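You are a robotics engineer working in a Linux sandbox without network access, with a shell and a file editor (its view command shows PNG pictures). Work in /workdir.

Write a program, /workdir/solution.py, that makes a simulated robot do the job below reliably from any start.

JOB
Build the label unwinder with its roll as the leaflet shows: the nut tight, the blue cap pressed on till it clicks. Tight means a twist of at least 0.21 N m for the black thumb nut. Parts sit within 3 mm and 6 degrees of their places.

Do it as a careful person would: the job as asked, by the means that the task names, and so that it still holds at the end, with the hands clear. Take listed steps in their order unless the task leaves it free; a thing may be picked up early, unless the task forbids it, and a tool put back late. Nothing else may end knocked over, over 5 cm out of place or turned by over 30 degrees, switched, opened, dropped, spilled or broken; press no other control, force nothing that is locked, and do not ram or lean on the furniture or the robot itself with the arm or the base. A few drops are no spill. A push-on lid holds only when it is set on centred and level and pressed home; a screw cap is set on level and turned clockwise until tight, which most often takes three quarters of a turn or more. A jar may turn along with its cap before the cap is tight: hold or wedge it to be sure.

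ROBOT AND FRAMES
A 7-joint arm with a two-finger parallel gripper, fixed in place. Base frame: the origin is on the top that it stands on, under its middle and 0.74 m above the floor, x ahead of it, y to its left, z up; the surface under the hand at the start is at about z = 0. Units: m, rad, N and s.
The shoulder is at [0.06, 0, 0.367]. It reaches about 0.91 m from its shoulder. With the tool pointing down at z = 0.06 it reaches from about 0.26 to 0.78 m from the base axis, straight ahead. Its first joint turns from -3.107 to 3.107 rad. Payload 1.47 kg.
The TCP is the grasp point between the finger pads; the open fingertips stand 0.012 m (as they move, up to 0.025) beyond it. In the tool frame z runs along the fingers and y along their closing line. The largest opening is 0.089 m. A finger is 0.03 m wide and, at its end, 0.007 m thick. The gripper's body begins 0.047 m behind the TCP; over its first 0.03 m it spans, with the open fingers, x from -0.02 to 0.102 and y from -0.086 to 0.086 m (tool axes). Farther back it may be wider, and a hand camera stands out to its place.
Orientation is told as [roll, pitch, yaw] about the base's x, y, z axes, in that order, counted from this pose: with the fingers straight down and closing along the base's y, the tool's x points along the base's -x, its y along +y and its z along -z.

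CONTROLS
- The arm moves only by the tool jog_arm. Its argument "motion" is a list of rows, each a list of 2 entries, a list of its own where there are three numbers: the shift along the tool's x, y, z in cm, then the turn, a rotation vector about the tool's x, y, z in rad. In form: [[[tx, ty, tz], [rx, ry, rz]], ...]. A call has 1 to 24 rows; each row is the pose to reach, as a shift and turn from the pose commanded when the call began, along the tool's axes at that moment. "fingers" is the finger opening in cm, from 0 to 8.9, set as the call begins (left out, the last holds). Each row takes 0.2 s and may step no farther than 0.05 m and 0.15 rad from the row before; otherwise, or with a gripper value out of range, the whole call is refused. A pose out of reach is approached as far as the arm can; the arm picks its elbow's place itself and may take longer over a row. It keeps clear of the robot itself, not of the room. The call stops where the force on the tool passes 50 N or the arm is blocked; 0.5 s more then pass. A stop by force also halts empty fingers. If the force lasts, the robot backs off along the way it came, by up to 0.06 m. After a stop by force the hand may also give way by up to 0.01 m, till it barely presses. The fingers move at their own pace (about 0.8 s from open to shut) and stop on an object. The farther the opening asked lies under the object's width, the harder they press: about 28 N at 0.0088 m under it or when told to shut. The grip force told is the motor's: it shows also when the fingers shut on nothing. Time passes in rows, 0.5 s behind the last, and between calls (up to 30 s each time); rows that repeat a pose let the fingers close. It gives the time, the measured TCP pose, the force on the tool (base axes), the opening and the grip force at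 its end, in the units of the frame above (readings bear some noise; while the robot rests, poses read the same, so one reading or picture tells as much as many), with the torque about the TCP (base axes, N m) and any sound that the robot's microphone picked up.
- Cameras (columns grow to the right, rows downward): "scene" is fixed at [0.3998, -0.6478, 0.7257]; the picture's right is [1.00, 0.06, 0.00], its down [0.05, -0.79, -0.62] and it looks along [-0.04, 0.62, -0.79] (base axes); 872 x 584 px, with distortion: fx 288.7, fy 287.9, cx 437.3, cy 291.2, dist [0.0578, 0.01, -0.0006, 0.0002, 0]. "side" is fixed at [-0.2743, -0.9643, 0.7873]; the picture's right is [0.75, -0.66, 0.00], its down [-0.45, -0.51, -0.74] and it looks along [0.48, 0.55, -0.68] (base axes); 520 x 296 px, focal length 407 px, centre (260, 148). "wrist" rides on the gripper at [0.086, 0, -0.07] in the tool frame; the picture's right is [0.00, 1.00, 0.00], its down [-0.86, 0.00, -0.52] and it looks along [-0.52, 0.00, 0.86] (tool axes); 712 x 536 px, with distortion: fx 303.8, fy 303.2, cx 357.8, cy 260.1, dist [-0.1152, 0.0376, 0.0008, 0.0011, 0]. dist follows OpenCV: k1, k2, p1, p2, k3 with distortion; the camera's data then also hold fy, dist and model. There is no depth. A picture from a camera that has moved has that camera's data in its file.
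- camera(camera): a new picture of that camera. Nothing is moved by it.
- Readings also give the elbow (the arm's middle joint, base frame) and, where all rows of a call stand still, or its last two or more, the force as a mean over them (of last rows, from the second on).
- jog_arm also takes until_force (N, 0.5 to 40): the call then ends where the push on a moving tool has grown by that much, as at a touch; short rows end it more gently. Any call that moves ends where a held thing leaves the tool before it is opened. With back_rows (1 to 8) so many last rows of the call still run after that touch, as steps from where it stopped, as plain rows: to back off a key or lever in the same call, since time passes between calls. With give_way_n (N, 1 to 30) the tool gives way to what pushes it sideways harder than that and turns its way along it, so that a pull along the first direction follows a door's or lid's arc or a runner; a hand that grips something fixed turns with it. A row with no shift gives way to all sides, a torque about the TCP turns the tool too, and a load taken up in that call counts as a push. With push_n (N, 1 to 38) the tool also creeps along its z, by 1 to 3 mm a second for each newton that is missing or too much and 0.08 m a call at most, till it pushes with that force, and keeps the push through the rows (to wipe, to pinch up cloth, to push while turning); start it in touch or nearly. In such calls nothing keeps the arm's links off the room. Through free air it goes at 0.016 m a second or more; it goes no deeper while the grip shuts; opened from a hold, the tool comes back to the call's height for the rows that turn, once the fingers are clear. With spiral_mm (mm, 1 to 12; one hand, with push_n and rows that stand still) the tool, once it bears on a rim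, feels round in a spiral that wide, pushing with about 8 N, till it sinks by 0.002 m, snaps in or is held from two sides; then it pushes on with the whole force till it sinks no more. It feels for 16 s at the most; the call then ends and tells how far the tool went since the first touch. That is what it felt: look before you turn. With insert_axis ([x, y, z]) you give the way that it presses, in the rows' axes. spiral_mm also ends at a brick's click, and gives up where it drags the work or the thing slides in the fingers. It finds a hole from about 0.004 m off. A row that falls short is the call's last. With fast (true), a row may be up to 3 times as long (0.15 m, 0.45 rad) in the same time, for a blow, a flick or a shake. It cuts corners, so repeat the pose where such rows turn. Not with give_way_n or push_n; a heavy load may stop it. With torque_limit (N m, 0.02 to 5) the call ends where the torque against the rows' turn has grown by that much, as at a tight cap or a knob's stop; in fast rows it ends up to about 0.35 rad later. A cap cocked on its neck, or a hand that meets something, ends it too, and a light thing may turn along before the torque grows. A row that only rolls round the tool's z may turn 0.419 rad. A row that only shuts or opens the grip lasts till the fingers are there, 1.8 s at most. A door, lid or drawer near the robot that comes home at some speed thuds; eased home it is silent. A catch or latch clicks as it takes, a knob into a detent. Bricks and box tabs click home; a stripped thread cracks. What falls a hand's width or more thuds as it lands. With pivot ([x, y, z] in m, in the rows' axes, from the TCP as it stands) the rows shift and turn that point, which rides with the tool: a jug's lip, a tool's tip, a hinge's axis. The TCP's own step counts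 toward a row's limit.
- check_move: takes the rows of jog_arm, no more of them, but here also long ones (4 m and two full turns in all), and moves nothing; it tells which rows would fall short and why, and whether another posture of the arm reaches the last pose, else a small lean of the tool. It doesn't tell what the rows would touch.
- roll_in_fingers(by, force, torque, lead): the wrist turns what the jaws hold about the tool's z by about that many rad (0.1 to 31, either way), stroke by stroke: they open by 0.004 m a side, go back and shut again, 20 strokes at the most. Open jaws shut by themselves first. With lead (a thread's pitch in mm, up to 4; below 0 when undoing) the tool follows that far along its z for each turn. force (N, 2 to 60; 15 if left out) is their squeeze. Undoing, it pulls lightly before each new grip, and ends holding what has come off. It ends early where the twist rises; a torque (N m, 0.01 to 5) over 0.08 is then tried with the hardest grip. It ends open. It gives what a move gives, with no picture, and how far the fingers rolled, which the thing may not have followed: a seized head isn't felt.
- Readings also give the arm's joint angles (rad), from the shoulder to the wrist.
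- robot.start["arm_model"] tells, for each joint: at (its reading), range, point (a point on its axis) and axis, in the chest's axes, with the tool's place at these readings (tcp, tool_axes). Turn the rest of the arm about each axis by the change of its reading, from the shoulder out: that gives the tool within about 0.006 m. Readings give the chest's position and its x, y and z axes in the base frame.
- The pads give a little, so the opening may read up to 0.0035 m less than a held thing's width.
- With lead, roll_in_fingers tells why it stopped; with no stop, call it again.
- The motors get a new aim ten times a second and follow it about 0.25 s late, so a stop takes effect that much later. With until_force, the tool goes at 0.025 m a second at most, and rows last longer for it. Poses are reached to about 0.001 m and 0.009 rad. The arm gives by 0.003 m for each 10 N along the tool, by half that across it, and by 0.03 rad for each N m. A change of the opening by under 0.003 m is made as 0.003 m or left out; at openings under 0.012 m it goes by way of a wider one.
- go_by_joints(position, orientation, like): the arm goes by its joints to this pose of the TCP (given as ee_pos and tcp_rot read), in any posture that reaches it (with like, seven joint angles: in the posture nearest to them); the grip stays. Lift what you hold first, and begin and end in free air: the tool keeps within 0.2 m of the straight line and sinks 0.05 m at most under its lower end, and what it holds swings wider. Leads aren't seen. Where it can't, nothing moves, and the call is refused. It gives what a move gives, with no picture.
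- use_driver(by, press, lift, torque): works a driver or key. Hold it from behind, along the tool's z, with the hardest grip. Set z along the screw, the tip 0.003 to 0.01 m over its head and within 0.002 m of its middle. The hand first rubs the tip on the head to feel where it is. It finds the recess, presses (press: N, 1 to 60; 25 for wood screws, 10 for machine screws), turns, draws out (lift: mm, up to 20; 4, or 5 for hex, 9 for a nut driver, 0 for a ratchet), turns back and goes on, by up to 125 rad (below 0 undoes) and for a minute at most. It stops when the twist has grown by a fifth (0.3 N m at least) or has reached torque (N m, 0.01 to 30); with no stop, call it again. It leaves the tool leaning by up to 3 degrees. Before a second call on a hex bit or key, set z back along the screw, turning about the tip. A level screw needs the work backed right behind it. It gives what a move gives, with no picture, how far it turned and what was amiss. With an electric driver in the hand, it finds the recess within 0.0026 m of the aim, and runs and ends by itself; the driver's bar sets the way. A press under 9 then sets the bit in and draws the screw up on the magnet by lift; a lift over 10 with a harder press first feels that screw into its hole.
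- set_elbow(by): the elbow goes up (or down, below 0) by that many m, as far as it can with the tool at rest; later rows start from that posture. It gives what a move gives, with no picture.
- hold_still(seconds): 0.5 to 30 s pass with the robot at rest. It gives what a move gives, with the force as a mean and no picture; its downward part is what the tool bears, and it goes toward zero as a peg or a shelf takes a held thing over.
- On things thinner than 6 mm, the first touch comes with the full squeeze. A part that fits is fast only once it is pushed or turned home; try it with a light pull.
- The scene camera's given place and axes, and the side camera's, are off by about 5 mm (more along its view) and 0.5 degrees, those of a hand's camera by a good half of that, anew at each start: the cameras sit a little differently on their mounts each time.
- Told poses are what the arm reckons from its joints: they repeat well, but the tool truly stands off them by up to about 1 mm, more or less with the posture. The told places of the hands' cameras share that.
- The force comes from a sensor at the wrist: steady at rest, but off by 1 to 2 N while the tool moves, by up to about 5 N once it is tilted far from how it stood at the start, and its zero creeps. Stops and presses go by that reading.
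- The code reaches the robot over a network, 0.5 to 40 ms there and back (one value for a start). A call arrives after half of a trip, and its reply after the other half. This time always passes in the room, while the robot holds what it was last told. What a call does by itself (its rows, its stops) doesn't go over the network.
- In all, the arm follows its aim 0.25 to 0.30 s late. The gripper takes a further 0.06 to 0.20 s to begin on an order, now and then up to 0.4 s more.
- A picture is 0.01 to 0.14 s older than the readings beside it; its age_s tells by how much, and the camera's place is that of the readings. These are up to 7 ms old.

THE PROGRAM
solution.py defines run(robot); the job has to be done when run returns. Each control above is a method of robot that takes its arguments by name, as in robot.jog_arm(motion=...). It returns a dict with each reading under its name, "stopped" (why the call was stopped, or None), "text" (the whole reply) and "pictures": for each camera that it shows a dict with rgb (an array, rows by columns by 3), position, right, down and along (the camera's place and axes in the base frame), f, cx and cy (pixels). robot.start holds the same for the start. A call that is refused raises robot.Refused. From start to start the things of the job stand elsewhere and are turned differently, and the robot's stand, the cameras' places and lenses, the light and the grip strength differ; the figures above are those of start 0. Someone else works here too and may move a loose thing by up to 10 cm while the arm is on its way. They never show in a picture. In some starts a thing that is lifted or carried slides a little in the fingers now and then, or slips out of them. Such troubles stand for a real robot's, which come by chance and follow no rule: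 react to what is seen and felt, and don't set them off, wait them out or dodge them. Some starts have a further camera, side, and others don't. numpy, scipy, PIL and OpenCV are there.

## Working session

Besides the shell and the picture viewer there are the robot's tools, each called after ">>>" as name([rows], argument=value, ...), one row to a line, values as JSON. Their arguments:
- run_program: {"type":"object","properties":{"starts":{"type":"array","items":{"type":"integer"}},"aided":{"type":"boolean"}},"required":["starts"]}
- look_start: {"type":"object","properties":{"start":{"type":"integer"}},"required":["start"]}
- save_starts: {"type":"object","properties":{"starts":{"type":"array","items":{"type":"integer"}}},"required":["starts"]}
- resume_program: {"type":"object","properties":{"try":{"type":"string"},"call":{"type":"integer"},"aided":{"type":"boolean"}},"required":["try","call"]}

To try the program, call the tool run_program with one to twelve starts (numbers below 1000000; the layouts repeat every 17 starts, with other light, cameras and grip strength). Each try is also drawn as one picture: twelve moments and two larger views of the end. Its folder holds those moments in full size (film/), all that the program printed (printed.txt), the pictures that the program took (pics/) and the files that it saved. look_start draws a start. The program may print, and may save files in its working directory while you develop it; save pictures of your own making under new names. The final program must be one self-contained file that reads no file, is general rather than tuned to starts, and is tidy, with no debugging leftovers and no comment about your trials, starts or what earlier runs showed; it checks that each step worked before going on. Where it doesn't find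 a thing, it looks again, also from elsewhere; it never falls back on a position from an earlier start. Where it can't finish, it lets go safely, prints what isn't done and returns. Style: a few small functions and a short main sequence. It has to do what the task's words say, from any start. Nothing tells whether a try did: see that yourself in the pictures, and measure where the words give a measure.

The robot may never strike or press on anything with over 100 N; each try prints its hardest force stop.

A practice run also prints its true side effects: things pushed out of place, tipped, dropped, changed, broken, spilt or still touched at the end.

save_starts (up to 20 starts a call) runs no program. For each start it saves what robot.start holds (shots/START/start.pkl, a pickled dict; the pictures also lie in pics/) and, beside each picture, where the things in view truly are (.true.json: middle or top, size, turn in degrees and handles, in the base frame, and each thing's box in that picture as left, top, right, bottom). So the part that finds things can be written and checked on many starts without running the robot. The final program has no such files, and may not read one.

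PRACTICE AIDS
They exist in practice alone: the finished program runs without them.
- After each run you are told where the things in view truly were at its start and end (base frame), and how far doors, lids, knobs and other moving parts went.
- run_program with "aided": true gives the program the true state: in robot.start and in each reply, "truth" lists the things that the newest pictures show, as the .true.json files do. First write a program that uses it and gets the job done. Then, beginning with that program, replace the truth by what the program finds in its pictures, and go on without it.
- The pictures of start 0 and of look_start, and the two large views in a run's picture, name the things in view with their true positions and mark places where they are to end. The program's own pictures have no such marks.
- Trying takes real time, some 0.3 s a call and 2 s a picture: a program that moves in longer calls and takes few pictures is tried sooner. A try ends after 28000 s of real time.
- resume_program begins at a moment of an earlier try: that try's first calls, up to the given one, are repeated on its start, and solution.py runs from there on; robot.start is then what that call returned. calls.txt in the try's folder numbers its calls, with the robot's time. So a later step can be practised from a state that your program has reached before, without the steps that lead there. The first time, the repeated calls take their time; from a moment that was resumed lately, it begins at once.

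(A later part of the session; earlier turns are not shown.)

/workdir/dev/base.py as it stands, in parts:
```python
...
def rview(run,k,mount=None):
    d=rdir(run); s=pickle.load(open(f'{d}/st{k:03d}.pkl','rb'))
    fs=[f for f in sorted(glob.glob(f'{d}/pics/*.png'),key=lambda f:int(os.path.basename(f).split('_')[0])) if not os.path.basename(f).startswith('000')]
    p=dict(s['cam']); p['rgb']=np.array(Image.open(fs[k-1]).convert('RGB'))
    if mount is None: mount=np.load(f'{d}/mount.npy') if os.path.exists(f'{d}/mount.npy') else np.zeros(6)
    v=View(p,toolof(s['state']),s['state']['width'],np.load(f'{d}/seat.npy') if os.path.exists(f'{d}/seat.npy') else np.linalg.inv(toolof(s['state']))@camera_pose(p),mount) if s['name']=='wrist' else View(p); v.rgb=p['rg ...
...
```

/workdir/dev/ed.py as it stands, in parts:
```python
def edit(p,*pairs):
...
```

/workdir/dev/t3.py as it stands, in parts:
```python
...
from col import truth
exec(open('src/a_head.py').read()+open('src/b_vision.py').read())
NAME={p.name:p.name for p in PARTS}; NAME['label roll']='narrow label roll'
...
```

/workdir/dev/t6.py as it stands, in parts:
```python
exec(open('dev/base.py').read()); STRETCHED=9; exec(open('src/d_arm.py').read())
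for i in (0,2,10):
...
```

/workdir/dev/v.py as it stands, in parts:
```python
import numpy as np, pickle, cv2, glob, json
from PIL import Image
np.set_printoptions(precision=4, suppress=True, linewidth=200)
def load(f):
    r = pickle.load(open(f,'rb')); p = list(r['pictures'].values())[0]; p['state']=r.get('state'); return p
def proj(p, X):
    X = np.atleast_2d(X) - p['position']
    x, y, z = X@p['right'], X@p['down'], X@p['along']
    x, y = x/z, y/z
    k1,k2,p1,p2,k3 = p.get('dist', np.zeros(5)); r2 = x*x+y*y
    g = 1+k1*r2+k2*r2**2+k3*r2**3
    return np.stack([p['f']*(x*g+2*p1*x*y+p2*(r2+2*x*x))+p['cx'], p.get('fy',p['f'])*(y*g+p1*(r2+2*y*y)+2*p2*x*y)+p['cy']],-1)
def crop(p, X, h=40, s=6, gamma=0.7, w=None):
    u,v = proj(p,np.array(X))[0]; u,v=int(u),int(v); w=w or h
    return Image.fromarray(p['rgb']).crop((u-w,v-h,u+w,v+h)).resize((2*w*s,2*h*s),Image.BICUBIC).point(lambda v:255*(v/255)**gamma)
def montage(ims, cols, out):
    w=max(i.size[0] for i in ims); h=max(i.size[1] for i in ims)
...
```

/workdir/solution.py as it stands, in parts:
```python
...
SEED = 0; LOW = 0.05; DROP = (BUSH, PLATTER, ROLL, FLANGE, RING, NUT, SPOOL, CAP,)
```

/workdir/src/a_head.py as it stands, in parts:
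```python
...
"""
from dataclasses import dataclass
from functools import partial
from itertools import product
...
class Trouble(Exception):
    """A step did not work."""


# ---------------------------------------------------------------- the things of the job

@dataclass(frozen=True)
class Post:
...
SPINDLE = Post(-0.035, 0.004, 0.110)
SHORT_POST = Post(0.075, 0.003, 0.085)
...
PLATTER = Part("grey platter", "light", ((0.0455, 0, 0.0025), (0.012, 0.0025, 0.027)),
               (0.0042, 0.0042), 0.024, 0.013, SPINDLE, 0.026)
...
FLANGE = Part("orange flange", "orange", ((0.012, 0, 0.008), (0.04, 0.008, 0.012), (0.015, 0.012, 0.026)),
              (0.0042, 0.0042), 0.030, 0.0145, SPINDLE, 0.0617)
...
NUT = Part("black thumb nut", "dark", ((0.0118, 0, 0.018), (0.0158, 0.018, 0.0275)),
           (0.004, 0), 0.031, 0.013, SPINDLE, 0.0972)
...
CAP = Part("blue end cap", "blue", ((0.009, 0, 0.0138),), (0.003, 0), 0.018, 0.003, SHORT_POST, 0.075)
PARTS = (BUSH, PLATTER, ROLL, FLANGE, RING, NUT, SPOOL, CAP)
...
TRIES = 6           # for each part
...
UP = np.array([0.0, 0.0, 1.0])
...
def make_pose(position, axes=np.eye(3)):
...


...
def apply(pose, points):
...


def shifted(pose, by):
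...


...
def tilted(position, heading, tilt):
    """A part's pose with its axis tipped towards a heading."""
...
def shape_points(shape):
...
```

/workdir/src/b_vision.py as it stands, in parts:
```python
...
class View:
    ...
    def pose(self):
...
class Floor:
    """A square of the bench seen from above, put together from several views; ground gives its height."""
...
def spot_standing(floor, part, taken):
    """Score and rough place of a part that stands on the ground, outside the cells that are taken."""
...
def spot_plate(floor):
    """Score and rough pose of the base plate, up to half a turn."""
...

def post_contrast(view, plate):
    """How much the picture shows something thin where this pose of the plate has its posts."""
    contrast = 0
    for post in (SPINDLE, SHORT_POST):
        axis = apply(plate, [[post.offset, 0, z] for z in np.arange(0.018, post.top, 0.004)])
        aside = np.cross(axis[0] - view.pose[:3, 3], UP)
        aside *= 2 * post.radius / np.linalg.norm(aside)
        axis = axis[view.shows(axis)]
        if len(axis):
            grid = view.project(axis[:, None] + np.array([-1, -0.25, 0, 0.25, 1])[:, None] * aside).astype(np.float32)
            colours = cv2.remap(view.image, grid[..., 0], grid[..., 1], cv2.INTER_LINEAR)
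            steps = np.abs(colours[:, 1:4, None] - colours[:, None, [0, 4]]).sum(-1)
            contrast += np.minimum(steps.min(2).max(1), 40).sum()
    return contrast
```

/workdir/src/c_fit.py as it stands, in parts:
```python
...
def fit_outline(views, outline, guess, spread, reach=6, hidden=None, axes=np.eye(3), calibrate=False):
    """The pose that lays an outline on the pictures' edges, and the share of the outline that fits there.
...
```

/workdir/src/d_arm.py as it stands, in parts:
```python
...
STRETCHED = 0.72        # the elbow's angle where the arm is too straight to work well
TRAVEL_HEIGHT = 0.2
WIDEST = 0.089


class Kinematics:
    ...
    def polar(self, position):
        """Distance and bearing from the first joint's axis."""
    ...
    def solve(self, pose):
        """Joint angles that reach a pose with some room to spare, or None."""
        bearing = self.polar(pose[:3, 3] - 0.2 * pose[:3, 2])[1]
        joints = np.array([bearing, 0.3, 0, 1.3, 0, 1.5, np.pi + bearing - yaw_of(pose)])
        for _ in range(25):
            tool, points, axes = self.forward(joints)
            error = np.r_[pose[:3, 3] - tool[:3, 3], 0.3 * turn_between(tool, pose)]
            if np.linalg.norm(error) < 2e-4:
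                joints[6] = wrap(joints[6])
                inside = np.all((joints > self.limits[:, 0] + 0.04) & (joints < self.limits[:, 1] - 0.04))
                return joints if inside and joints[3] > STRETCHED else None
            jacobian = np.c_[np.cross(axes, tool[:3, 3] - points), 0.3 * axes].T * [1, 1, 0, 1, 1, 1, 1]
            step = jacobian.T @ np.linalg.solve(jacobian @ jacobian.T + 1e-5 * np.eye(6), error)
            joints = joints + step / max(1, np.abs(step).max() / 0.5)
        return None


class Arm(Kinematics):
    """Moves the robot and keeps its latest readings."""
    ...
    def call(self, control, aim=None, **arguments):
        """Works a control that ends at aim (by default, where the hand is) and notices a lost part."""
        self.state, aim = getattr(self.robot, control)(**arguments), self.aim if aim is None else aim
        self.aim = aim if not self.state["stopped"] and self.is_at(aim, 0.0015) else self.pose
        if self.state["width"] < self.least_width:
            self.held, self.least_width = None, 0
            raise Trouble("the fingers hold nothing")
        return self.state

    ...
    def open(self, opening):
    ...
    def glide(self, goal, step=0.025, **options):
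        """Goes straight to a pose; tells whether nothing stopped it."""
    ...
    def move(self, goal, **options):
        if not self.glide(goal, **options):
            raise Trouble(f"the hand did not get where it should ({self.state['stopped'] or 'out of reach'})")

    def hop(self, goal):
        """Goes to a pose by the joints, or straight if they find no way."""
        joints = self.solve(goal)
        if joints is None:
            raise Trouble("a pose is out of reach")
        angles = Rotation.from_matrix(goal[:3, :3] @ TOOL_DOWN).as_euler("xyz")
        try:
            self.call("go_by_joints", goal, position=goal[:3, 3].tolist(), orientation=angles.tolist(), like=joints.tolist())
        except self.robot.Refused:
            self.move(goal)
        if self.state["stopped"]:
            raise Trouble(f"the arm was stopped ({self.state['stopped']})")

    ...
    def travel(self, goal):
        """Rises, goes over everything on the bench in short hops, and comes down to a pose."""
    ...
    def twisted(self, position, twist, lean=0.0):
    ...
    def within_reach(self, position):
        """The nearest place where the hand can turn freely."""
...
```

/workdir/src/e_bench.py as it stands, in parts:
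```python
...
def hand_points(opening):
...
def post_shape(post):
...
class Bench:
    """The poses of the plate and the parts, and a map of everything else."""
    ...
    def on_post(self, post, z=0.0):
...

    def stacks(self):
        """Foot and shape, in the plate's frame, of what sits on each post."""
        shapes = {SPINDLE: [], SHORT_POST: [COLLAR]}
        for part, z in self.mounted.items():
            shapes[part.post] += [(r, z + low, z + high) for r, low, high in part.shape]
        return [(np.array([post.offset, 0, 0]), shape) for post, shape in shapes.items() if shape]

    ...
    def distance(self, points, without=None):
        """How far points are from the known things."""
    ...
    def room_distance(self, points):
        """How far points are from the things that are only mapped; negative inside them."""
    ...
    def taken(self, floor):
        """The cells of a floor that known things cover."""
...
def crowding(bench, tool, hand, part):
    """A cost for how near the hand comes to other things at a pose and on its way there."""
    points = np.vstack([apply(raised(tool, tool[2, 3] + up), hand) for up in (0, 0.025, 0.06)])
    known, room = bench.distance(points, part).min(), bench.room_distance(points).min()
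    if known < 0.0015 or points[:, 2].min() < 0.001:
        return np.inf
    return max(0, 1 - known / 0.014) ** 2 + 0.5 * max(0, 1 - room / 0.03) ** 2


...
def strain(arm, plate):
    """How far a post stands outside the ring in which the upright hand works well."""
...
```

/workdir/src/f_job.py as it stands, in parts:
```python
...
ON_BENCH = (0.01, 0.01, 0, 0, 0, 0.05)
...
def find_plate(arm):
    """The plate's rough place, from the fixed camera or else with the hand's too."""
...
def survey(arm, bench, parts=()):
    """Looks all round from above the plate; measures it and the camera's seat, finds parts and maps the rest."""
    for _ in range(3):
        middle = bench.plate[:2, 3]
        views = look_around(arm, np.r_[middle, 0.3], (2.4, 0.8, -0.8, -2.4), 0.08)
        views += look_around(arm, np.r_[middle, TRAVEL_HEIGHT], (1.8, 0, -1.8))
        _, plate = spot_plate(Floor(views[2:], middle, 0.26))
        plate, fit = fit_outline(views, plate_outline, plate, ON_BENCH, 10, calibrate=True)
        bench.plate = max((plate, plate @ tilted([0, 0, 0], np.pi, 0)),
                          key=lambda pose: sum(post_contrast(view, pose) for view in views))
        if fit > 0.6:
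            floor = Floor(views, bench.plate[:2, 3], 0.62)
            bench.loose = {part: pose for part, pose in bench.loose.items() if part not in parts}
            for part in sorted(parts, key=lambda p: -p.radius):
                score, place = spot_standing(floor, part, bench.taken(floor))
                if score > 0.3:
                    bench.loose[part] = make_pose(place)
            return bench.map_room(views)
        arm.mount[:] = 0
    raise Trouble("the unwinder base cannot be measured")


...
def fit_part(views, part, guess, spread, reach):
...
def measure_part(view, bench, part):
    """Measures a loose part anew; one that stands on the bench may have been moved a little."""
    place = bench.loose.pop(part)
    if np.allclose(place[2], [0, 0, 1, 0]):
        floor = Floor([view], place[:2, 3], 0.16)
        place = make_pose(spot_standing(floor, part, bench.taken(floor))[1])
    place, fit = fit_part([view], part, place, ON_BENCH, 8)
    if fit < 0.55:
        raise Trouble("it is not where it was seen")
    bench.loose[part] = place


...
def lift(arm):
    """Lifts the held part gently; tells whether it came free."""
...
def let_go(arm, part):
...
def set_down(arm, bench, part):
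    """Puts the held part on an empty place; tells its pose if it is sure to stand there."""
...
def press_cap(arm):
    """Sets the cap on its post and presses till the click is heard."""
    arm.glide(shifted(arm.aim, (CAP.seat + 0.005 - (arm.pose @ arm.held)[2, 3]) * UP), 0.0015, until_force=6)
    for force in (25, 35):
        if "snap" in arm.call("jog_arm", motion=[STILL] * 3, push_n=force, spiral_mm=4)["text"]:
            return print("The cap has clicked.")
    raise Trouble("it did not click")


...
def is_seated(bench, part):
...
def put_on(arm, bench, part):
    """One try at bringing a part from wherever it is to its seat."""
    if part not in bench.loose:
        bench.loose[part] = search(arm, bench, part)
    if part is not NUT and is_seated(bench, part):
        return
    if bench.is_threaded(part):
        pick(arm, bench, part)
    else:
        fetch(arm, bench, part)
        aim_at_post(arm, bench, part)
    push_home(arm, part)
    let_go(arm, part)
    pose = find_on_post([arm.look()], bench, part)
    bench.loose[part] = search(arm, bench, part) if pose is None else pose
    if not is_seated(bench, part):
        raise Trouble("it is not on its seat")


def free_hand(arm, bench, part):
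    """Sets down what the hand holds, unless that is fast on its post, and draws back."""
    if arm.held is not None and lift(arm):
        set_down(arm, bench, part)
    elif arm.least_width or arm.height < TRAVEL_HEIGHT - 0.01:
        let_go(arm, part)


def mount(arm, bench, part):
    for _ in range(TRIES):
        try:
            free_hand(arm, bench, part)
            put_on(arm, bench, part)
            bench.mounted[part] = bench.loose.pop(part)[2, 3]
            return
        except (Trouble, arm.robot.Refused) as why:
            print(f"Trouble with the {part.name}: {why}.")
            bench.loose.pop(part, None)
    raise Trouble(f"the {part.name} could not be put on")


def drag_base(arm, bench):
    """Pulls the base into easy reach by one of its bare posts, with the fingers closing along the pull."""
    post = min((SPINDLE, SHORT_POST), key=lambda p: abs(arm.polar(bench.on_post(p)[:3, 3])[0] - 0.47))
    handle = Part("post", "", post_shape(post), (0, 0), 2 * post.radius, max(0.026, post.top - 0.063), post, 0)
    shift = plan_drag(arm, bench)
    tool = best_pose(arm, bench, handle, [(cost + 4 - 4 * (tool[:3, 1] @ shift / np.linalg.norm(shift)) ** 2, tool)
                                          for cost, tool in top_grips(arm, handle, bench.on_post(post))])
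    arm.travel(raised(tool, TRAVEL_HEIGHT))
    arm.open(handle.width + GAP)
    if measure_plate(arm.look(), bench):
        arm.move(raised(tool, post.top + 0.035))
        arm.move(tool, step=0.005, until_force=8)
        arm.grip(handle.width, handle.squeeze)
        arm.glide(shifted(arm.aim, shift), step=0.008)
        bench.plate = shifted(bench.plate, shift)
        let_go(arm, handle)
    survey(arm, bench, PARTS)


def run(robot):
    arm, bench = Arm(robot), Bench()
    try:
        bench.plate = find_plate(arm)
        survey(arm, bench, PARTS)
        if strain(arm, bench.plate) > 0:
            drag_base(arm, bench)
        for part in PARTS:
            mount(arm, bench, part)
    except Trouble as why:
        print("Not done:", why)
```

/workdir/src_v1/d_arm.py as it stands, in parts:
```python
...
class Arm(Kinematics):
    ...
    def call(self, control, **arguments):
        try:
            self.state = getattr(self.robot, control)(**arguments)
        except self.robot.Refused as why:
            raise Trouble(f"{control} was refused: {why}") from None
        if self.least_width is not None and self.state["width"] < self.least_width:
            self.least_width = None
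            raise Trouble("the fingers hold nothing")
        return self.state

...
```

```bash
cd /workdir; sed -n 38,78p runs/016_start5/log.txt | cut -c1-330; echo ......; sed -n 860,880p runs/016_start5/log.txt | cut -c1-260; echo .....; sed -n 245,259p runs/016_start19/log.txt | cut -c1-330
```

```text
  #22 jog_a {'motion': 8, 'until_force': 8} t=30.9 p=[0.2554, -0.1855, 0.0276] r=[0.0, -0.002, 2.386] F=[0.1, 0.0, 0.2] Tz=0.0 w=0.042 g=0.1 q=[ 0. -0.]  
  #23 jog_a {'motion': 4, 'fingers': 1.4000000000000001} t=32.6 p=[0.2554, -0.1855, 0.0275] r=[0.0, -0.002, 2.386] F=[0.2, -0.1, -0.1] Tz=0.0 w=0.0236 g=24.1 q=[ 0. -0.]  
  #24 jog_a {'motion': 2, 'until_force': 7} t=33.6 p=[0.2551, -0.1846, 0.0393] r=[0.0, -0.002, 2.386] F=[0.2, -0.3, -0.1] Tz=0.0 w=0.0236 g=24.3 q=[ 0. -0.]  
  #25 jog_a {'motion': 7} t=35.6 p=[0.2545, -0.1846, 0.2004] r=[0.0, -0.002, 2.386] F=[0.2, -0.2, 0.0] Tz=0.0 w=0.0236 g=24.2 q=[-0.  0.]  
  #26 jog_a {'motion': 1} t=36.4 p=[0.2707, -0.1999, 0.2003] r=[0.0, -0.002, 2.386] F=[0.0, 0.1, 0.0] Tz=0.0 w=0.0236 g=23.5 q=[-0.  0.]  
  #27 go_by {} t=39.5 p=[0.297, -0.3507, 0.2002] r=[-0.009, 1.112, 2.252] F=[0.0, 0.4, -0.4] Tz=-0.04 w=0.0236 g=24.1 q=[-0.1 -0. ]  
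  #28 jog_a {'motion': 3} t=40.7 p=[0.2647, -0.298, 0.2001] r=[-0.009, 1.11, 2.253] F=[0.0, 0.4, -0.2] Tz=-0.02 w=0.0236 g=24.5 q=[-0.  -0.1]  
  #29 jog_a {'motion': 1} t=41.4 p=[0.2686, -0.3025, 0.1899] r=[-0.01, 1.112, 2.251] F=[-0.1, 0.5, 0.0] Tz=-0.03 w=0.0236 g=24.5 q=[-0.  -0.1]  
  #30 jog_a {'motion': 3} t=42.5 p=[0.269, -0.3031, 0.1418] r=[0.003, 1.108, 2.26] F=[0.0, 0.2, -0.1] Tz=-0.02 w=0.0236 g=23.9 q=[ 0.6 -0.8]  ["out of reach, approached as far as the arm can: row 3 (row 3: the arm would meet the robot's body; short by 0.011 m and 0.0 rad)"]
  #31 jog_a {'motion': 1} t=43.3 p=[0.2688, -0.3029, 0.1416] r=[0.006, 1.107, 2.262] F=[-0.1, 0.2, -0.1] Tz=-0.01 w=0.0236 g=23.5 q=[ 0.6 -0.8]  ["out of reach, approached as far as the arm can: row 1 (row 1: the arm would meet the robot's body; short by 0.012 m and 0.0 rad)"]
  #32 jog_a {'motion': 1} t=44.0 p=[0.2688, -0.3029, 0.1416] r=[0.006, 1.107, 2.262] F=[0.0, 0.1, -0.2] Tz=0.0 w=0.0236 g=23.7 q=[ 0.6 -0.8]  ["out of reach, approached as far as the arm can: row 1 (row 1: the arm would meet the robot's body; short by 0.012 m and 0.0 rad)"]
  #33 jog_a {'motion': 1} t=44.7 p=[0.2688, -0.3029, 0.1416] r=[0.006, 1.107, 2.262] F=[0.0, 0.2, -0.1] Tz=-0.01 w=0.0236 g=24.2 q=[ 0.6 -0.8]  ["out of reach, approached as far as the arm can: row 1 (row 1: the arm would meet the robot's body; short by 0.012 m and 0.0 rad)"]
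  #34 jog_a {'motion': 1} t=45.5 p=[0.2688, -0.3029, 0.1416] r=[0.006, 1.107, 2.262] F=[-0.1, 0.4, 0.0] Tz=-0.01 w=0.0236 g=24.0 q=[ 0.6 -0.8]  ["out of reach, approached as far as the arm can: row 1 (row 1: the arm would meet the robot's body; short by 0.012 m and 0.0 rad)"]
  #35 jog_a {'motion': 1} t=46.2 p=[0.2688, -0.3029, 0.1416] r=[0.006, 1.107, 2.262] F=[-0.1, 0.3, -0.2] Tz=-0.01 w=0.0236 g=24.8 q=[ 0.6 -0.8]  ["out of reach, approached as far as the arm can: row 1 (row 1: the arm would meet the robot's body; short by 0.012 m and 0.0 rad)"]
Trouble with the green bush: the hand did not get where it should (out of reach).
  #36 jog_a {'motion': 3, 'until_force': 7} t=47.4 p=[0.2695, -0.3025, 0.1531] r=[0.004, 1.107, 2.262] F=[-0.1, 0.0, -0.2] Tz=0.0 w=0.0236 g=23.4 q=[ 0.6 -0.7]  
  #37 jog_a {'motion': 3} t=48.1 p=[0.2668, -0.3004, 0.1579] r=[0.006, 1.107, 2.262] F=[0.0, 0.1, -0.4] Tz=-0.01 w=0.0236 g=24.1 q=[ 0.6 -0.7]  ["out of reach, approached as far as the arm can: row 1 (row 1: the arm would meet the robot's body; short by 0.013 m and 0.0 rad)"]
  #38 jog_a {'motion': 2} t=48.8 p=[0.267, -0.3005, 0.1577] r=[0.006, 1.107, 2.262] F=[-0.1, -0.1, -0.3] Tz=0.02 w=0.0236 g=24.2 q=[ 0.6 -0.7]  ["out of reach, approached as far as the arm can: row 1 (row 1: the arm would meet the robot's body; short by 0.025 m and 0.0 rad)"]
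  #39 jog_a {'motion': 2} t=49.5 p=[0.2669, -0.3005, 0.1577] r=[0.006, 1.107, 2.262] F=[0.0, 0.3, -0.1] Tz=-0.02 w=0.0236 g=24.1 q=[ 0.6 -0.7]  ["out of reach, approached as far as the arm can: row 1 (row 1: the arm would meet the robot's body; short by 0.025 m and 0.0 rad)"]
  #40 jog_a {'motion': 2} t=50.3 p=[0.2669, -0.3004, 0.1577] r=[0.006, 1.107, 2.262] F=[-0.2, 0.1, -0.2] Tz=0.01 w=0.0236 g=23.5 q=[ 0.6 -0.7]  ["out of reach, approached as far as the arm can: row 1 (row 1: the arm would meet the robot's body; short by 0.025 m and 0.0 rad)"]
  #41 jog_a {'motion': 2} t=51.0 p=[0.2669, -0.3005, 0.1577] r=[0.006, 1.107, 2.262] F=[-0.1, 0.1, -0.1] Tz=0.0 w=0.0236 g=23.9 q=[ 0.6 -0.7]  ["out of reach, approached as far as the arm can: row 1 (row 1: the arm would meet the robot's body; short by 0.025 m and 0.0 rad)"]
  #42 jog_a {'motion': 2} t=51.8 p=[0.2669, -0.3005, 0.1577] r=[0.006, 1.107, 2.262] F=[-0.1, 0.3, -0.2] Tz=-0.02 w=0.0236 g=23.7 q=[ 0.6 -0.7]  ["out of reach, approached as far as the arm can: row 1 (row 1: the arm would meet the robot's body; short by 0.025 m and 0.0 rad)"]
Trouble with the green bush: the hand did not get where it should (out of reach).
  #43 jog_a {'motion': 3, 'until_force': 7} t=53.2 p=[0.2666, -0.3, 0.1704] r=[0.006, 1.107, 2.262] F=[-0.2, 0.2, -0.1] Tz=0.0 w=0.0236 g=24.0 q=[ 0.5 -0.5]  
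  #44 jog_a {'motion': 2} t=53.9 p=[0.2667, -0.3, 0.1704] r=[0.006, 1.107, 2.262] F=[-0.1, 0.4, -0.2] Tz=-0.02 w=0.0236 g=23.3 q=[ 0.5 -0.5]  ["out of reach, approached as far as the arm can: row 1 (row 1: the arm would meet the robot's body; short by 0.018 m and 0.0 rad)"]
  #45 jog_a {'motion': 2} t=54.6 p=[0.2667, -0.3, 0.1704] r=[0.006, 1.107, 2.262] F=[-0.1, 0.1, -0.3] Tz=0.0 w=0.0236 g=23.9 q=[ 0.5 -0.5]  ["out of reach, approached as far as the arm can: row 1 (row 1: the arm would meet the robot's body; short by 0.017 m and 0.0 rad)"]
  #46 jog_a {'motion': 2} t=55.4 p=[0.2667, -0.3, 0.1704] r=[0.006, 1.107, 2.262] F=[-0.1, 0.3, -0.3] Tz=-0.02 w=0.0236 g=24.6 q=[ 0.5 -0.5]  ["out of reach, approached as far as the arm can: row 1 (row 1: the arm would meet the robot's body; short by 0.017 m and 0.0 rad)"]
  #47 jog_a {'motion': 2} t=56.1 p=[0.2667, -0.3, 0.1704] r=[0.006, 1.107, 2.262] F=[0.1, 0.2, -0.2] Tz=-0.03 w=0.0236 g=24.2 q=[ 0.5 -0.5]  ["out of reach, approached as far as the arm can: row 1 (row 1: the arm would meet the robot's body; short by 0.017 m and 0.0 rad)"]
  #48 jog_a {'motion': 2} t=56.9 p=[0.2667, -0.3, 0.1704] r=[0.006, 1.107, 2.262] F=[0.0, 0.2, -0.2] Tz=-0.02 w=0.0236 g=24.1 q=[ 0.5 -0.5]  ["out of reach, approached as far as the arm can: row 1 (row 1: the arm would meet the robot's body; short by 0.017 m and 0.0 rad)"]
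  #49 jog_a {'motion': 2} t=57.6 p=[0.2667, -0.3, 0.1704] r=[0.006, 1.107, 2.262] F=[-0.1, 0.0, -0.4] Tz=0.0 w=0.0236 g=23.8 q=[ 0.5 -0.5]  ["out of reach, approached as far as the arm can: row 1 (row 1: the arm would meet the robot's body; short by 0.017 m and 0.0 rad)"]
Trouble with the green bush: the hand did not get where it should (out of reach).
  #50 jog_a {'motion': 3, 'until_force': 7} t=58.7 p=[0.2667, -0.3001, 0.1822] r=[0.006, 1.107, 2.264] F=[0.0, 0.1, -0.3] Tz=-0.01 w=0.0236 g=23.9 q=[ 0.5 -0.5]  
  #51 jog_a {'motion': 1} t=59.5 p=[0.2669, -0.3002, 0.1831] r=[0.006, 1.107, 2.262] F=[-0.2, 0.0, -0.1] Tz=0.02 w=0.0236 g=23.9 q=[ 0.5 -0.5]  ["out of reach, approached as far as the arm can: row 1 (row 1: the arm would meet the robot's body; short by 0.019 m and 0.0 rad)"]
  #52 jog_a {'motion': 1} t=60.2 p=[0.2668, -0.3002, 0.183] r=[0.006, 1.107, 2.262] F=[-0.2, 0.2, -0.1] Tz=0.0 w=0.0236 g=23.8 q=[ 0.5 -0.5]  ["out of reach, approached as far as the arm can: row 1 (row 1: the arm would meet the robot's body; short by 0.02 m and 0.0 rad)"]
  #53 jog_a {'motion': 1} t=60.9 p=[0.2668, -0.3003, 0.183] r=[0.006, 1.107, 2.262] F=[-0.1, 0.1, -0.1] Tz=0.0 w=0.0236 g=23.2 q=[ 0.5 -0.5]  ["out of reach, approached as far as the arm can: row 1 (row 1: the arm would meet the robot's body; short by 0.02 m and 0.0 rad)"]
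  #54 jog_a {'motion': 1} t=61.7 p=[0.2668, -0.3002, 0.183] r=[0.006, 1.107, 2.262] F=[-0.2, 0.2, -0.1] Tz=0.0 w=0.0236 g=23.5 q=[ 0.5 -0.5]  ["out of reach, approached as far as the arm can: row 1 (row 1: the arm would meet the robot's body; short by 0.02 m and 0.0 rad)"]
  #55 jog_a {'motion': 1} t=62.4 p=[0.2668, -0.3003, 0.183] r=[0.006, 1.107, 2.262] F=[-0.2, 0.2, -0.2] Tz=0.0 w=0.0236 g=23.6 q=[ 0.5 -0.5]  ["out of reach, approached as far as the arm can: row 1 (row 1: the arm would meet the robot's body; short by 0.02 m and 0.0 rad)"]
  #56 jog_a {'motion': 1} t=63.1 p=[0.2668, -0.3003, 0.183] r=[0.006, 1.107, 2.262] F=[-0.1, 0.2, -0.1] Tz=-0.01 w=0.0236 g=24.0 q=[ 0.5 -0.5]  ["out of reach, approached as far as the arm can: row 1 (row 1: the arm would meet the robot's body; short by 0.02 m and 0.0 rad)"]
Trouble with the green bush: the hand did not get where it should (out of reach).
  #57 jog_a {'motion': 3, 'until_force': 7} t=64.3 p=[0.2663, -0.2997, 0.1946] r=[0.006, 1.105, 2.262] F=[-0.1, 0.0, -0.1] Tz=0.01 w=0.0236 g=23.7 q=[ 0.5 -0.5]  
  #58 pic 10 wrist
......
  #387 jog_a {'motion': 1} t=729.9 p=[0.2827, -0.421, 0.1363] r=[0.0, 0.03, 0.295] F=[0.0, -0.1, -1.0] Tz=0.36 w=0.0304 g=23.1 q=[-0.8  1.4]  
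The nut bears a twist of 0.36 N m.
  #388 jog_a {'motion': 3, 'fingers': 4.9} t=731.4 p=[0.2827, -0.421, 0.1362] r=[0.0, 0.03, 0.277] F=[0.0, -0.7, -1.1] Tz=-0.01 w=0.0492 g=0.0 q=[-0.8  1.4]  
  #389 jog_a {'motion': 3} t=732.6 p=[0.2827, -0.4204, 0.2005] r=[0.0, 0.03, 0.279] F=[0.0, -0.7, -1.3] Tz=0.0 w=0.0492 g=0.1 q=[-0.9  1.6]  
  #390 pic 80 wrist
 fit_outline black thumb nut [ 282.  -421.2   97.4] tilt 0.0 yaw 91.7 d=[ 0.5 -0.   0.2] q=0.99 (0.0s)
 find_on_post black thumb nut 0.2 (0.0s)
  #391 go_by {} t=735.2 p=[0.2786, -0.5796, 0.1997] r=[0.003, -0.003, 1.932] F=[0.2, -0.5, -1.0] Tz=0.0 w=0.0492 g=0.1 q=[-0. -0.]  
  #392 jog_a {'motion': 3, 'fingers': 3.8} t=736.5 p=[0.279, -0.5801, 0.2001] r=[0.003, -0.002, 1.932] F=[0.2, -0.5, -1.2] Tz=0.0 w=0.0384 g=0.0 q=[-0. -0.]  
  #393 pic 81 wrist
 spot_standing guide spool 0.75 [ 0.278 -0.578  0.   ] (0.0s)
 fit_outline guide spool [ 279.2 -579.6    0. ] tilt 0.0 yaw -0.0 d=[ 1.4 -1.6  0. ] q=0.95 (0.0s)
  #394 jog_a {'motion': 6} t=738.5 p=[0.279, -0.5798, 0.0702] r=[0.003, -0.003, 1.932] F=[0.2, -0.8, -1.1] Tz=0.0 w=0.0384 g=0.1 q=[-0. -0.]  
  #395 pic 82 wrist
 spot_standing guide spool 0.48 [ 0.257 -0.518  0.   ] (0.0s)
 fit_outline guide spool [ 259.4 -522.     0. ] tilt 0.0 yaw 0.0 d=[ 2.3 -4.3  0. ] q=0.19 (0.0s)
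Trouble with the guide spool: it is not where it was seen.
  #396 jog_a {'motion': 6} t=740.3 p=[0.2789, -0.5795, 0.1997] r=[0.003, -0.003, 1.932] F=[0.2, -0.7, -1.2] Tz=0.0 w=0.0384 g=0.1 q=[-0.1 -0. ]  
  #397 jog_a {'motion': 3, 'fingers': 8.9} t=742.0 p=[0.2788, -0.5797, 0.2002] r=[0.003, -0.002, 1.932] F=[0.0, -0.7, -0.9] Tz=-0.01 w=0.0884 g=0.0 q=[-0.1 -0. ]  
  #398 go_by {} t=745.0 p=[0.307, -0.6083, 0.1997] r=[-0.002, -0.002, -2.325] F=[0.1, -0.6, -1.1] Tz=0.0 w=0.0884 g=0.0 q=[ 0. -2.]  
  #399 pic 83 wrist
.....
  #109 jog_a {'motion': 9, 'until_force': 8} t=171.7 p=[0.3291, -0.0205, 0.0398] r=[-0.003, 0.003, 3.068] F=[0.4, -0.6, -0.5] Tz=0.0 w=0.0755 g=0.0 q=[ 0. -0.]  
  #110 jog_a {'motion': 4, 'fingers': 5.1000000000000005} t=173.4 p=[0.3293, -0.0204, 0.0398] r=[0.0, -0.004, 3.068] F=[0.5, -0.5, -0.3] Tz=-0.01 w=0.0577 g=20.3 q=[ 0. -0.]  
  #111 jog_a {'motion': 3, 'until_force': 7} t=174.5 p=[0.3292, -0.0202, 0.0519] r=[0.0, -0.006, 3.068] F=[0.4, -0.6, -0.9] Tz=0.0 w=0.0577 g=20.7 q=[-0. -0.]  
  #112 jog_a {'motion': 6} t=176.4 p=[0.3289, -0.0199, 0.2002] r=[0.002, -0.006, 3.068] F=[0.2, -0.7, -1.2] Tz=-0.01 w=0.0577 g=20.1 q=[-0.  0.]  
  #113 jog_a {'motion': 1} t=177.2 p=[0.3486, -0.0211, 0.2003] r=[0.002, -0.006, 3.068] F=[0.2, -0.5, -1.0] Tz=0.0 w=0.0577 g=20.0 q=[-0.  0.]  
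  #114 go_by_joints {} [0.47405380300122835, 0.00295496117534488, 0.2] [-2.220446049250313e-16, 1.178079153032897, -2.755713968656063] REFUSED it found no way there; nothing moved
  #115 jog_a {'motion': 13} t=180.3 p=[0.4738, 0.0038, 0.1996] r=[0.006, 1.18, -2.754] F=[0.9, -0.2, -1.1] Tz=0.06 w=0.0577 g=20.1 q=[-2.2 -1.1]  
  #116 jog_a {'motion': 4} t=181.5 p=[0.4187, 0.0125, 0.2001] r=[0.002, 1.178, -2.757] F=[1.0, 0.0, -1.6] Tz=0.06 w=0.0577 g=20.4 q=[-2.3 -1.1]  ["out of reach, approached as far as the arm can: row 3 (row 3: the arm would meet the robot's body; short by 0.011 m and 0.0 rad)"]
  #117 jog_a {'motion': 2} t=182.2 p=[0.4187, 0.0126, 0.1998] r=[0.003, 1.18, -2.756] F=[0.8, 0.1, -1.4] Tz=0.04 w=0.0577 g=20.6 q=[-2.3 -1.1]  ["out of reach, approached as far as the arm can: row 1 (row 1: the arm would meet the robot's body; short by 0.017 m and 0.0 rad)"]
  #118 jog_a {'motion': 2} t=182.9 p=[0.4188, 0.0126, 0.1999] r=[0.003, 1.18, -2.756] F=[0.9, 0.1, -1.3] Tz=0.04 w=0.0577 g=20.1 q=[-2.3 -1.1]  ["out of reach, approached as far as the arm can: row 1 (row 1: the arm would meet the robot's body; short by 0.017 m and 0.0 rad)"]
  #119 jog_a {'motion': 2} t=183.7 p=[0.4188, 0.0126, 0.1999] r=[0.003, 1.18, -2.756] F=[1.0, 0.2, -1.4] Tz=0.03 w=0.0577 g=20.1 q=[-2.3 -1.1]  ["out of reach, approached as far as the arm can: row 1 (row 1: the arm would meet the robot's body; short by 0.017 m and 0.0 rad)"]
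  #120 jog_a {'motion': 2} t=184.4 p=[0.4188, 0.0126, 0.1999] r=[0.003, 1.18, -2.756] F=[1.0, 0.3, -1.4] Tz=0.02 w=0.0577 g=21.1 q=[-2.3 -1.1]  ["out of reach, approached as far as the arm can: row 1 (row 1: the arm would meet the robot's body; short by 0.017 m and 0.0 rad)"]
  #121 jog_a {'motion': 2} t=185.2 p=[0.4188, 0.0125, 0.1999] r=[0.003, 1.18, -2.756] F=[1.0, 0.2, -1.4] Tz=0.02 w=0.0577 g=20.5 q=[-2.3 -1.1]  ["out of reach, approached as far as the arm can: row 1 (row 1: the arm would meet the robot's body; short by 0.017 m and 0.0 rad)"]
Trouble with the label roll: the hand did not get where it should (out of reach).
  #122 jog_a {'motion': 3, 'until_force': 7} t=186.3 p=[0.4189, 0.0126, 0.2117] r=[0.005, 1.179, -2.754] F=[0.8, 0.1, -1.2] Tz=0.04 w=0.0577 g=20.5 q=[-2.2 -1.1]  
```

```bash
cd /workdir; cat dev/ed.py; cat dev/base.py | head -70; ./lk 015_start21 | tail -12; ls runs/013_start12 runs/013_start12/pics | head -40
```

```text
def edit(p,*pairs):
    s=open(p).read()
    for a,b in pairs:
        if isinstance(a,tuple):
            i=s.index(a[0]); j=len(s) if a[1] is None else s.index(a[1],i); s=s[:i]+b+s[j:]
        else:
            assert s.count(a)==1,(p,a,s.count(a)); s=s.replace(a,b)
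    open(p,'w').write(s)
import sys,os,time,re; sys.path.insert(0,'dev')
from v import *
exec(''.join(open(f).read() for f in sorted(glob.glob('src/[a-z]_*.py'))))
NAME={p.name.split()[-1]:p for p in PARTS}
def toolof(st): return make_pose(st['ee_pos'],Rotation.from_euler('xyz',st['tcp_rot']).as_matrix()@TOOL_DOWN)
def mkview(f,mount):
    p=load(f); st=p['state']; v=View(p,mount,toolof(st) if st else None,st['width'] if st else None); v.rgb=p['rgb']; return v
def rdir(run): return sorted(glob.glob(f'runs/{run}*'))[0]
def rview(run,k,mount=None):
    d=rdir(run); s=pickle.load(open(f'{d}/st{k:03d}.pkl','rb'))
    fs=[f for f in sorted(glob.glob(f'{d}/pics/*.png'),key=lambda f:int(os.path.basename(f).split('_')[0])) if not os.path.basename(f).startswith('000')]
    p=dict(s['cam']); p['rgb']=np.array(Image.open(fs[k-1]).convert('RGB'))
    if mount is None: mount=np.load(f'{d}/mount.npy') if os.path.exists(f'{d}/mount.npy') else np.zeros(6)
    v=View(p,toolof(s['state']),s['state']['width'],np.load(f'{d}/seat.npy') if os.path.exists(f'{d}/seat.npy') else np.linalg.inv(toolof(s['state']))@camera_pose(p),mount) if s['name']=='wrist' else View(p); v.rgb=p['rgb']; v.truth=s.get('truth'); return v
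def draw(v,outline,pose,h=60,s=4,hidden=None):
    pts,px,n,g=find_edges(v,outline,pose,2,hidden); m=v.project(apply(pose,pts))
    c=v.project(pose[:3,3]+pose[:3,2]*0.012).astype(int)
    im=np.array(Image.fromarray(v.rgb).crop((c[0]-h,c[1]-h,c[0]+h,c[1]+h)).resize((2*h*s,2*h*s),Image.BICUBIC).point(lambda v:255*(v/255)**0.7))
    for a,b,gg,nn in zip(m,px,g,n):
        q=((a-c+h+0.5)*s).astype(int); ok=gg>=EDGE and abs((a-b)@nn)<1
        cv2.circle(im,(int(q[0]),int(q[1])),1,(0,255,0) if ok else (255,0,255),-1)
    return Image.fromarray(im)
def maskim(v):
    im=np.zeros(v.image.shape,np.uint8)
    for k,col in (('wood',(120,90,50)),('light',(230,230,230)),('dark',(70,70,90)),('green',(0,200,0)),('red',(255,0,0)),('orange',(255,140,0)),('blue',(0,0,255))): im[v.masks[k]]=col
    im[~v.masks['seen']]=(0.5*v.image[~v.masks['seen']]+[60,0,60]).astype(np.uint8); return Image.fromarray(im)
def resurvey(run,n=7):
    mount=np.zeros(6); vs=[rview(run,k,mount) for k in range(1,n+1)]; b=Bench()
    _,pl=spot_plate(Floor(vs[2:],vs[-1].tool[:2,3],0.26)); pl,fit=fit_outline(vs,plate_outline,pl,PLATE_ON_BENCH,10,calibrate=True)
    b.plate=max((pl,pl@make_pose([0,0,0],turn(np.pi*UP))),key=lambda pose:sum(post_contrast(v,pose) for v in vs))
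    spot_parts(b,Floor(vs,b.plate[:2,3],0.62),PARTS); return vs,b
def mapim(b,s=4):
    solid=b.free<0; H=(solid*np.arange(1,solid.shape[2]+1)).max(2)/solid.shape[2]
    im=cv2.applyColorMap((H*255).astype(np.uint8),cv2.COLORMAP_TURBO)[...,::-1].copy(); im[H==0]=255
    im=cv2.resize(im,None,fx=s,fy=s,interpolation=cv2.INTER_NEAREST)
    px=lambda p:tuple(int(x) for x in (((p[:2]-b.corner[:2])/VOXEL+.5)*s)[::-1])
    for p,P in b.loose.items(): cv2.circle(im,px(P[:3,3]),int(p.radius/VOXEL*s),(0,0,0),1)
    cv2.polylines(im,[np.array([px(apply(b.plate,[x*.1,y*.06,0])) for x,y in ((1,1),(1,-1),(-1,-1),(-1,1))])],True,(0,0,0))
    cv2.circle(im,px(np.array([.06,0])),8,(255,0,255),2)
    return Image.fromarray(im)
 #223 {m: 8,until_force: 8} t=493.7 p=[0.156,-0.281,0.0281] r=[-0.002,0.002,1.6] w=0.0376 
 #224 {m: 4,fingers: 0.7999} t=495.5 p=[0.156,-0.2811,0.0283] r=[-0.002,0.002,1.6] w=0.0177 
 #225 {m: 3,until_force: 7} t=496.6 p=[0.1559,-0.2804,0.0403] r=[-0.002,0.0,1.6] w=0.0177 
 #226 {m: 7} t=498.8 p=[0.1559,-0.2804,0.1999] r=[-0.002,0.0,1.6] w=0.0177 
 #228 {m: 3} t=502.0 p=[0.2614,-0.3296,0.1351] r=[0.0,0.0,3.018] w=0.0177 
 #230 {m: 1} t=502.9 p=[0.2616,-0.3298,0.1257] r=[0.0,0.0,3.019] w=0.0177 
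 #231 {m: 12,until_force: 6} t=505.9 p=[0.2617,-0.3294,0.1083] r=[0.0,0.0,3.018] w=0.0177 
 #232 {m: 3,push_n: 25,spiral_mm: 4} t=509.9 p=[0.2617,-0.3292,0.0991] r=[-0.002,0.004,3.013] w=0.0177 stopped in row 3: it sa
The cap has clicked.
 #233 {m: 3,fingers: 3.5999} t=511.4 p=[0.2617,-0.3292,0.0991] r=[-0.002,0.004,3.013] w=0.0355 
 #234 {m: 5} t=513.0 p=[0.2619,-0.3293,0.2008] r=[0.0,0.005,3.013] w=0.0355 
 find_on_post blue end cap -0.5 
runs/013_start12:
calls.txt
film
film.png
log.txt
mount.npy
pics
printed.txt
seat.npy
solution.py
st001.pkl
st002.pkl
st003.pkl
st004.pkl
st005.pkl
st006.pkl
st007.pkl
st008.pkl
st009.pkl
st010.pkl
st011.pkl
st012.pkl
st013.pkl
st014.pkl
st015.pkl
st016.pkl
st017.pkl
st018.pkl
st019.pkl
st020.pkl
st021.pkl
st022.pkl
st023.pkl
st024.pkl
st025.pkl
st026.pkl
st027.pkl
st028.pkl
st029.pkl
st030.pkl
```

```bash
cd /workdir; cat > dev/flip.py <<'E'
exec(open('dev/base.py').read())
for d in sorted(glob.glob('runs/013_*')+glob.glob('runs/015_*')+glob.glob('runs/016_*')):
    run=os.path.basename(d)
    import base64
    rdir=lambda r:'runs/'+r
    mount=np.zeros(6); vs=[rview(run,k,mount) for k in range(1,8)]; b=Bench()
    _,pl=spot_plate(Floor(vs[2:],vs[-1].tool[:2,3],0.26)); pl,fit=fit_outline(vs,plate_outline,pl,ON_BENCH,10,calibrate=True)
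    c=[pl,pl@tilted([0,0,0],np.pi,0)]
    pc=[sum(post_contrast(v,p) for v in vs) for p in c]
    if pc[1]>pc[0]: c=c[::-1]; pc=pc[::-1]
    f1=[fit_outline(vs,partial(base_outline,b.stacks()),p,(0.0005,0.0005,0,0,0,0),2)[1] for p in c]
    st=[(np.array([p.offset,0,0]),post_shape(p)) for p in (SPINDLE,SHORT_POST)]
    f2=[fit_outline(vs,partial(base_outline,st),p,(0.0005,0.0005,0,0,0,0),2)[1] for p in c]
    print(run,round(fit,2),np.round(pc),np.round(f1,2),np.round(f2,2))
E
python3 dev/flip.py
```

```text
013_start11 0.96 [8866. 1884.] [0.79 0.71] [0.77 0.37]
013_start12 0.95 [9637. 1297.] [0.81 0.71] [0.75 0.37]
013_start13 0.92 [9769. 1708.] [0.79 0.73] [0.76 0.43]
013_start14 0.99 [10461.  1458.] [0.82 0.74] [0.8  0.39]
013_start15 0.97 [9926. 2653.] [0.83 0.78] [0.77 0.5 ]
013_start16 0.96 [9499. 1795.] [0.84 0.73] [0.76 0.42]
013_start17 0.96 [9527. 1531.] [0.78 0.73] [0.75 0.38]
013_start18 0.99 [8404. 2127.] [0.83 0.79] [0.74 0.41]
013_start19 0.98 [10173.  1445.] [0.82 0.76] [0.76 0.41]
013_start20 0.97 [10221.  1686.] [0.82 0.73] [0.73 0.39]
013_start21 0.91 [10000.  1849.] [0.77 0.69] [0.72 0.39]
013_start4 0.94 [9565. 1504.] [0.8  0.73] [0.7  0.39]
015_start0 0.95 [10106.  1945.] [0.81 0.72] [0.77 0.4 ]
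015_start11 0.94 [8780. 1880.] [0.8 0.7] [0.77 0.37]
015_start13 0.93 [9689. 1700.] [0.78 0.74] [0.75 0.42]
015_start21 0.92 [9990. 1841.] [0.77 0.7 ] [0.73 0.4 ]
016_start12 0.95 [9736. 1308.] [0.81 0.71] [0.77 0.37]
016_start19 0.98 [10313.  1475.] [0.82 0.75] [0.77 0.4 ]
016_start5 0.98 [8970. 1862.] [0.84 0.73] [0.78 0.4 ]
```

```bash
cd /workdir; cp -r src src_v2; python3 - <<'E'
exec(open('dev/ed.py').read())
edit('src/b_vision.py',(('\n\ndef post_contrast',None),''))
edit('src/d_arm.py',
('''        bearing = self.polar(pose[:3, 3] - 0.2 * pose[:3, 2])[1]
''','''        distance, bearing = self.polar(pose[:3, 3] - 0.2 * pose[:3, 2])
        if distance < CRAMPED:
            return None
'''),
('''TRAVEL_HEIGHT = 0.2
''','''CRAMPED = 0.2           # the wrist's distance from the first joint where it would meet the robot's body
TRAVEL_HEIGHT = 0.2
'''))
edit('src/e_bench.py',
(('    def stacks(self):','        for part, z in self.mounted.items():\n            shapes'),'''    def stacks(self, with_posts=False):
        """Foot and shape, in the plate's frame, of what sits on each post."""
        shapes = {post: list(post_shape(post)[0 if with_posts else 1:]) for post in (SPINDLE, SHORT_POST)}
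'''),
('''    if known < 0.0015 or points[:, 2].min() < 0.001:
''','''    if known < 0.0015 or min(points[:, 2].min(), bench.distance(points).min()) < 0.001:
'''))
edit('src/f_job.py',
('''        bench.plate = max((plate, plate @ tilted([0, 0, 0], np.pi, 0)),
                          key=lambda pose: sum(post_contrast(view, pose) for view in views))
''','''        posts = partial(base_outline, bench.stacks(with_posts=True))
        bench.plate = max((plate, plate @ tilted([0, 0, 0], np.pi, 0)),
                          key=lambda pose: fit_outline(views, posts, pose, (0.0005, 0.0005, 0, 0, 0, 0), 2)[1])
'''),
(('    place = bench.loose.pop(part)\n    if np.allclose','    if fit < 0.55:\n        raise Trouble("it is not where'),'''    guesses = [bench.loose.pop(part)]
    if np.allclose(guesses[0][2], [0, 0, 1, 0]):
        floor = Floor([view], guesses[0][:2, 3], 0.16)
        guesses.append(make_pose(spot_standing(floor, part, bench.taken(floor))[1]))
    place, fit = max((fit_part([view], part, guess, ON_BENCH, 8) for guess in guesses), key=lambda found: found[1])
'''),
('''    raise Trouble("it did not click")
''','''    if lift(arm):
        raise Trouble("it did not click")
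'''),
('''    """Sets the cap on its post and presses till the click is heard."""''','''    """Sets the cap on its post and presses till the click is heard; failing that, tries it with a light pull."""'''),
('if part is not NUT and is_seated(bench, part):','if part not in (NUT, CAP) and is_seated(bench, part):'),
(('def free_hand','def drag_base'),'''def free_hand(arm, bench, part):
    """Sets down what the hand holds, unless that is fast on its post, and draws back."""
    with suppress(Trouble):
        if arm.held is not None and lift(arm):
            set_down(arm, bench, part)
    with suppress(Trouble):
        if arm.held is not None:
            arm.glide(shifted(arm.aim, -arm.height * UP), step=0.003, until_force=4)
    with suppress(Trouble):
        let_go(arm, part)


def mount(arm, bench, part):
    for _ in range(TRIES):
        try:
            put_on(arm, bench, part)
            bench.mounted[part] = bench.loose.pop(part)[2, 3]
            return
        except Trouble as why:
            print(f"Trouble with the {part.name}: {why}.")
            bench.loose.pop(part, None)
            free_hand(arm, bench, part)
    raise Trouble(f"the {part.name} could not be put on")


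'''),
(('def run(robot)',None),'''def run(robot):
    arm, bench = Arm(robot), Bench()
    try:
        bench.plate = find_plate(arm)
        survey(arm, bench, PARTS)
        if strain(arm, bench.plate) > 0:
            drag_base(arm, bench)
        for part in PARTS:
            mount(arm, bench, part)
        print("The unwinder is built.")
    except Trouble as why:
        print(f"Stopped: {why}. Not done:", ", ".join(part.name for part in PARTS if part not in bench.mounted))
    with suppress(Trouble):
        arm.open(0.05)
        arm.move(shifted(arm.aim, (CLEAR_HEIGHT - arm.height) * UP))
'''))
edit('src/a_head.py',('from dataclasses import dataclass\n','from contextlib import suppress\nfrom dataclasses import dataclass\n'))
edit('src/d_arm.py',
('WIDEST = 0.089\n','CLEAR_HEIGHT = 0.3\nWIDEST = 0.089\n'),
('''        self.state, aim = getattr(self.robot, control)(**arguments), self.aim if aim is None else aim
''','''        try:
            self.state = getattr(self.robot, control)(**arguments)
        except self.robot.Refused as why:
            raise Refusal(f"the robot refused ({why})") from why
        aim = self.aim if aim is None else aim
'''),
('        except self.robot.Refused:\n            self.move(goal)','        except Refusal:\n            self.move(goal)'),
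('''({self.state['stopped'] or 'out of reach'})")''','''({'stopped' if self.state['stopped'] else 'out of reach'})")'''),
('''raise Trouble(f"the arm was stopped ({self.state['stopped']})")''','raise Trouble("the arm was stopped on its way")'))
edit('src/a_head.py',('''    """A step did not work."""
''','''    """A step did not work."""


class Refusal(Trouble):
    """The robot refused a call, and nothing moved."""
'''))
E
cat > dev/drop.py <<'E'

# ---- deliberate drops
_aim = aim_at_post; _dropped = set(); _rng = [None]
def aim_at_post(arm, bench, part):
    if _rng[0] is None: _rng[0] = np.random.default_rng(int(abs(bench.plate[0, 3]) * 1e6) + SEED)
    rng = _rng[0]
    if part in _dropped or part not in DROP: return _aim(arm, bench, part)
    _dropped.add(part)
    for _ in range(30):
        share = rng.choice([0.1, 0.3, 0.5, 0.8, 0.9])
        xy = (1 - share) * arm.pose[:2, 3] + share * bench.on_post(part.post)[:2, 3]
        lean = 0 if part in (PLATTER, FLANGE) else rng.uniform(-1.3, -0.6)
        goal = arm.twisted(arm.within_reach(np.r_[xy, 0.19]), rng.choice([-1, 1]) * rng.uniform(0, 1.8), lean)
        if arm.solve(goal) is not None and arm.solve(shifted(goal, -0.12 * UP)) is not None and arm.polar(goal[:3, 3] - 0.2 * goal[:3, 2])[0] > 0.25: break
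    arm.travel(goal)
    for z in np.arange(LOW, 0.19, 0.02):
        g = shifted(goal, (z - 0.19) * UP); pts = np.vstack([apply(g, hand_points(0.089)), apply(g @ arm.held, shape_points(part.shape))])
        if min(bench.distance(pts).min(), bench.room_distance(pts).min(), pts[:, 2].min()) > 0.01: arm.glide(g); break
    arm.open(0.089); arm.call('hold_still', seconds=1)
    print(f'DROP {part.name} lean {lean:.2f} at {arm.state["ee_pos"]}')
    raise Trouble('dropped')
E
./mk
```

```text
1340 solution.py
```

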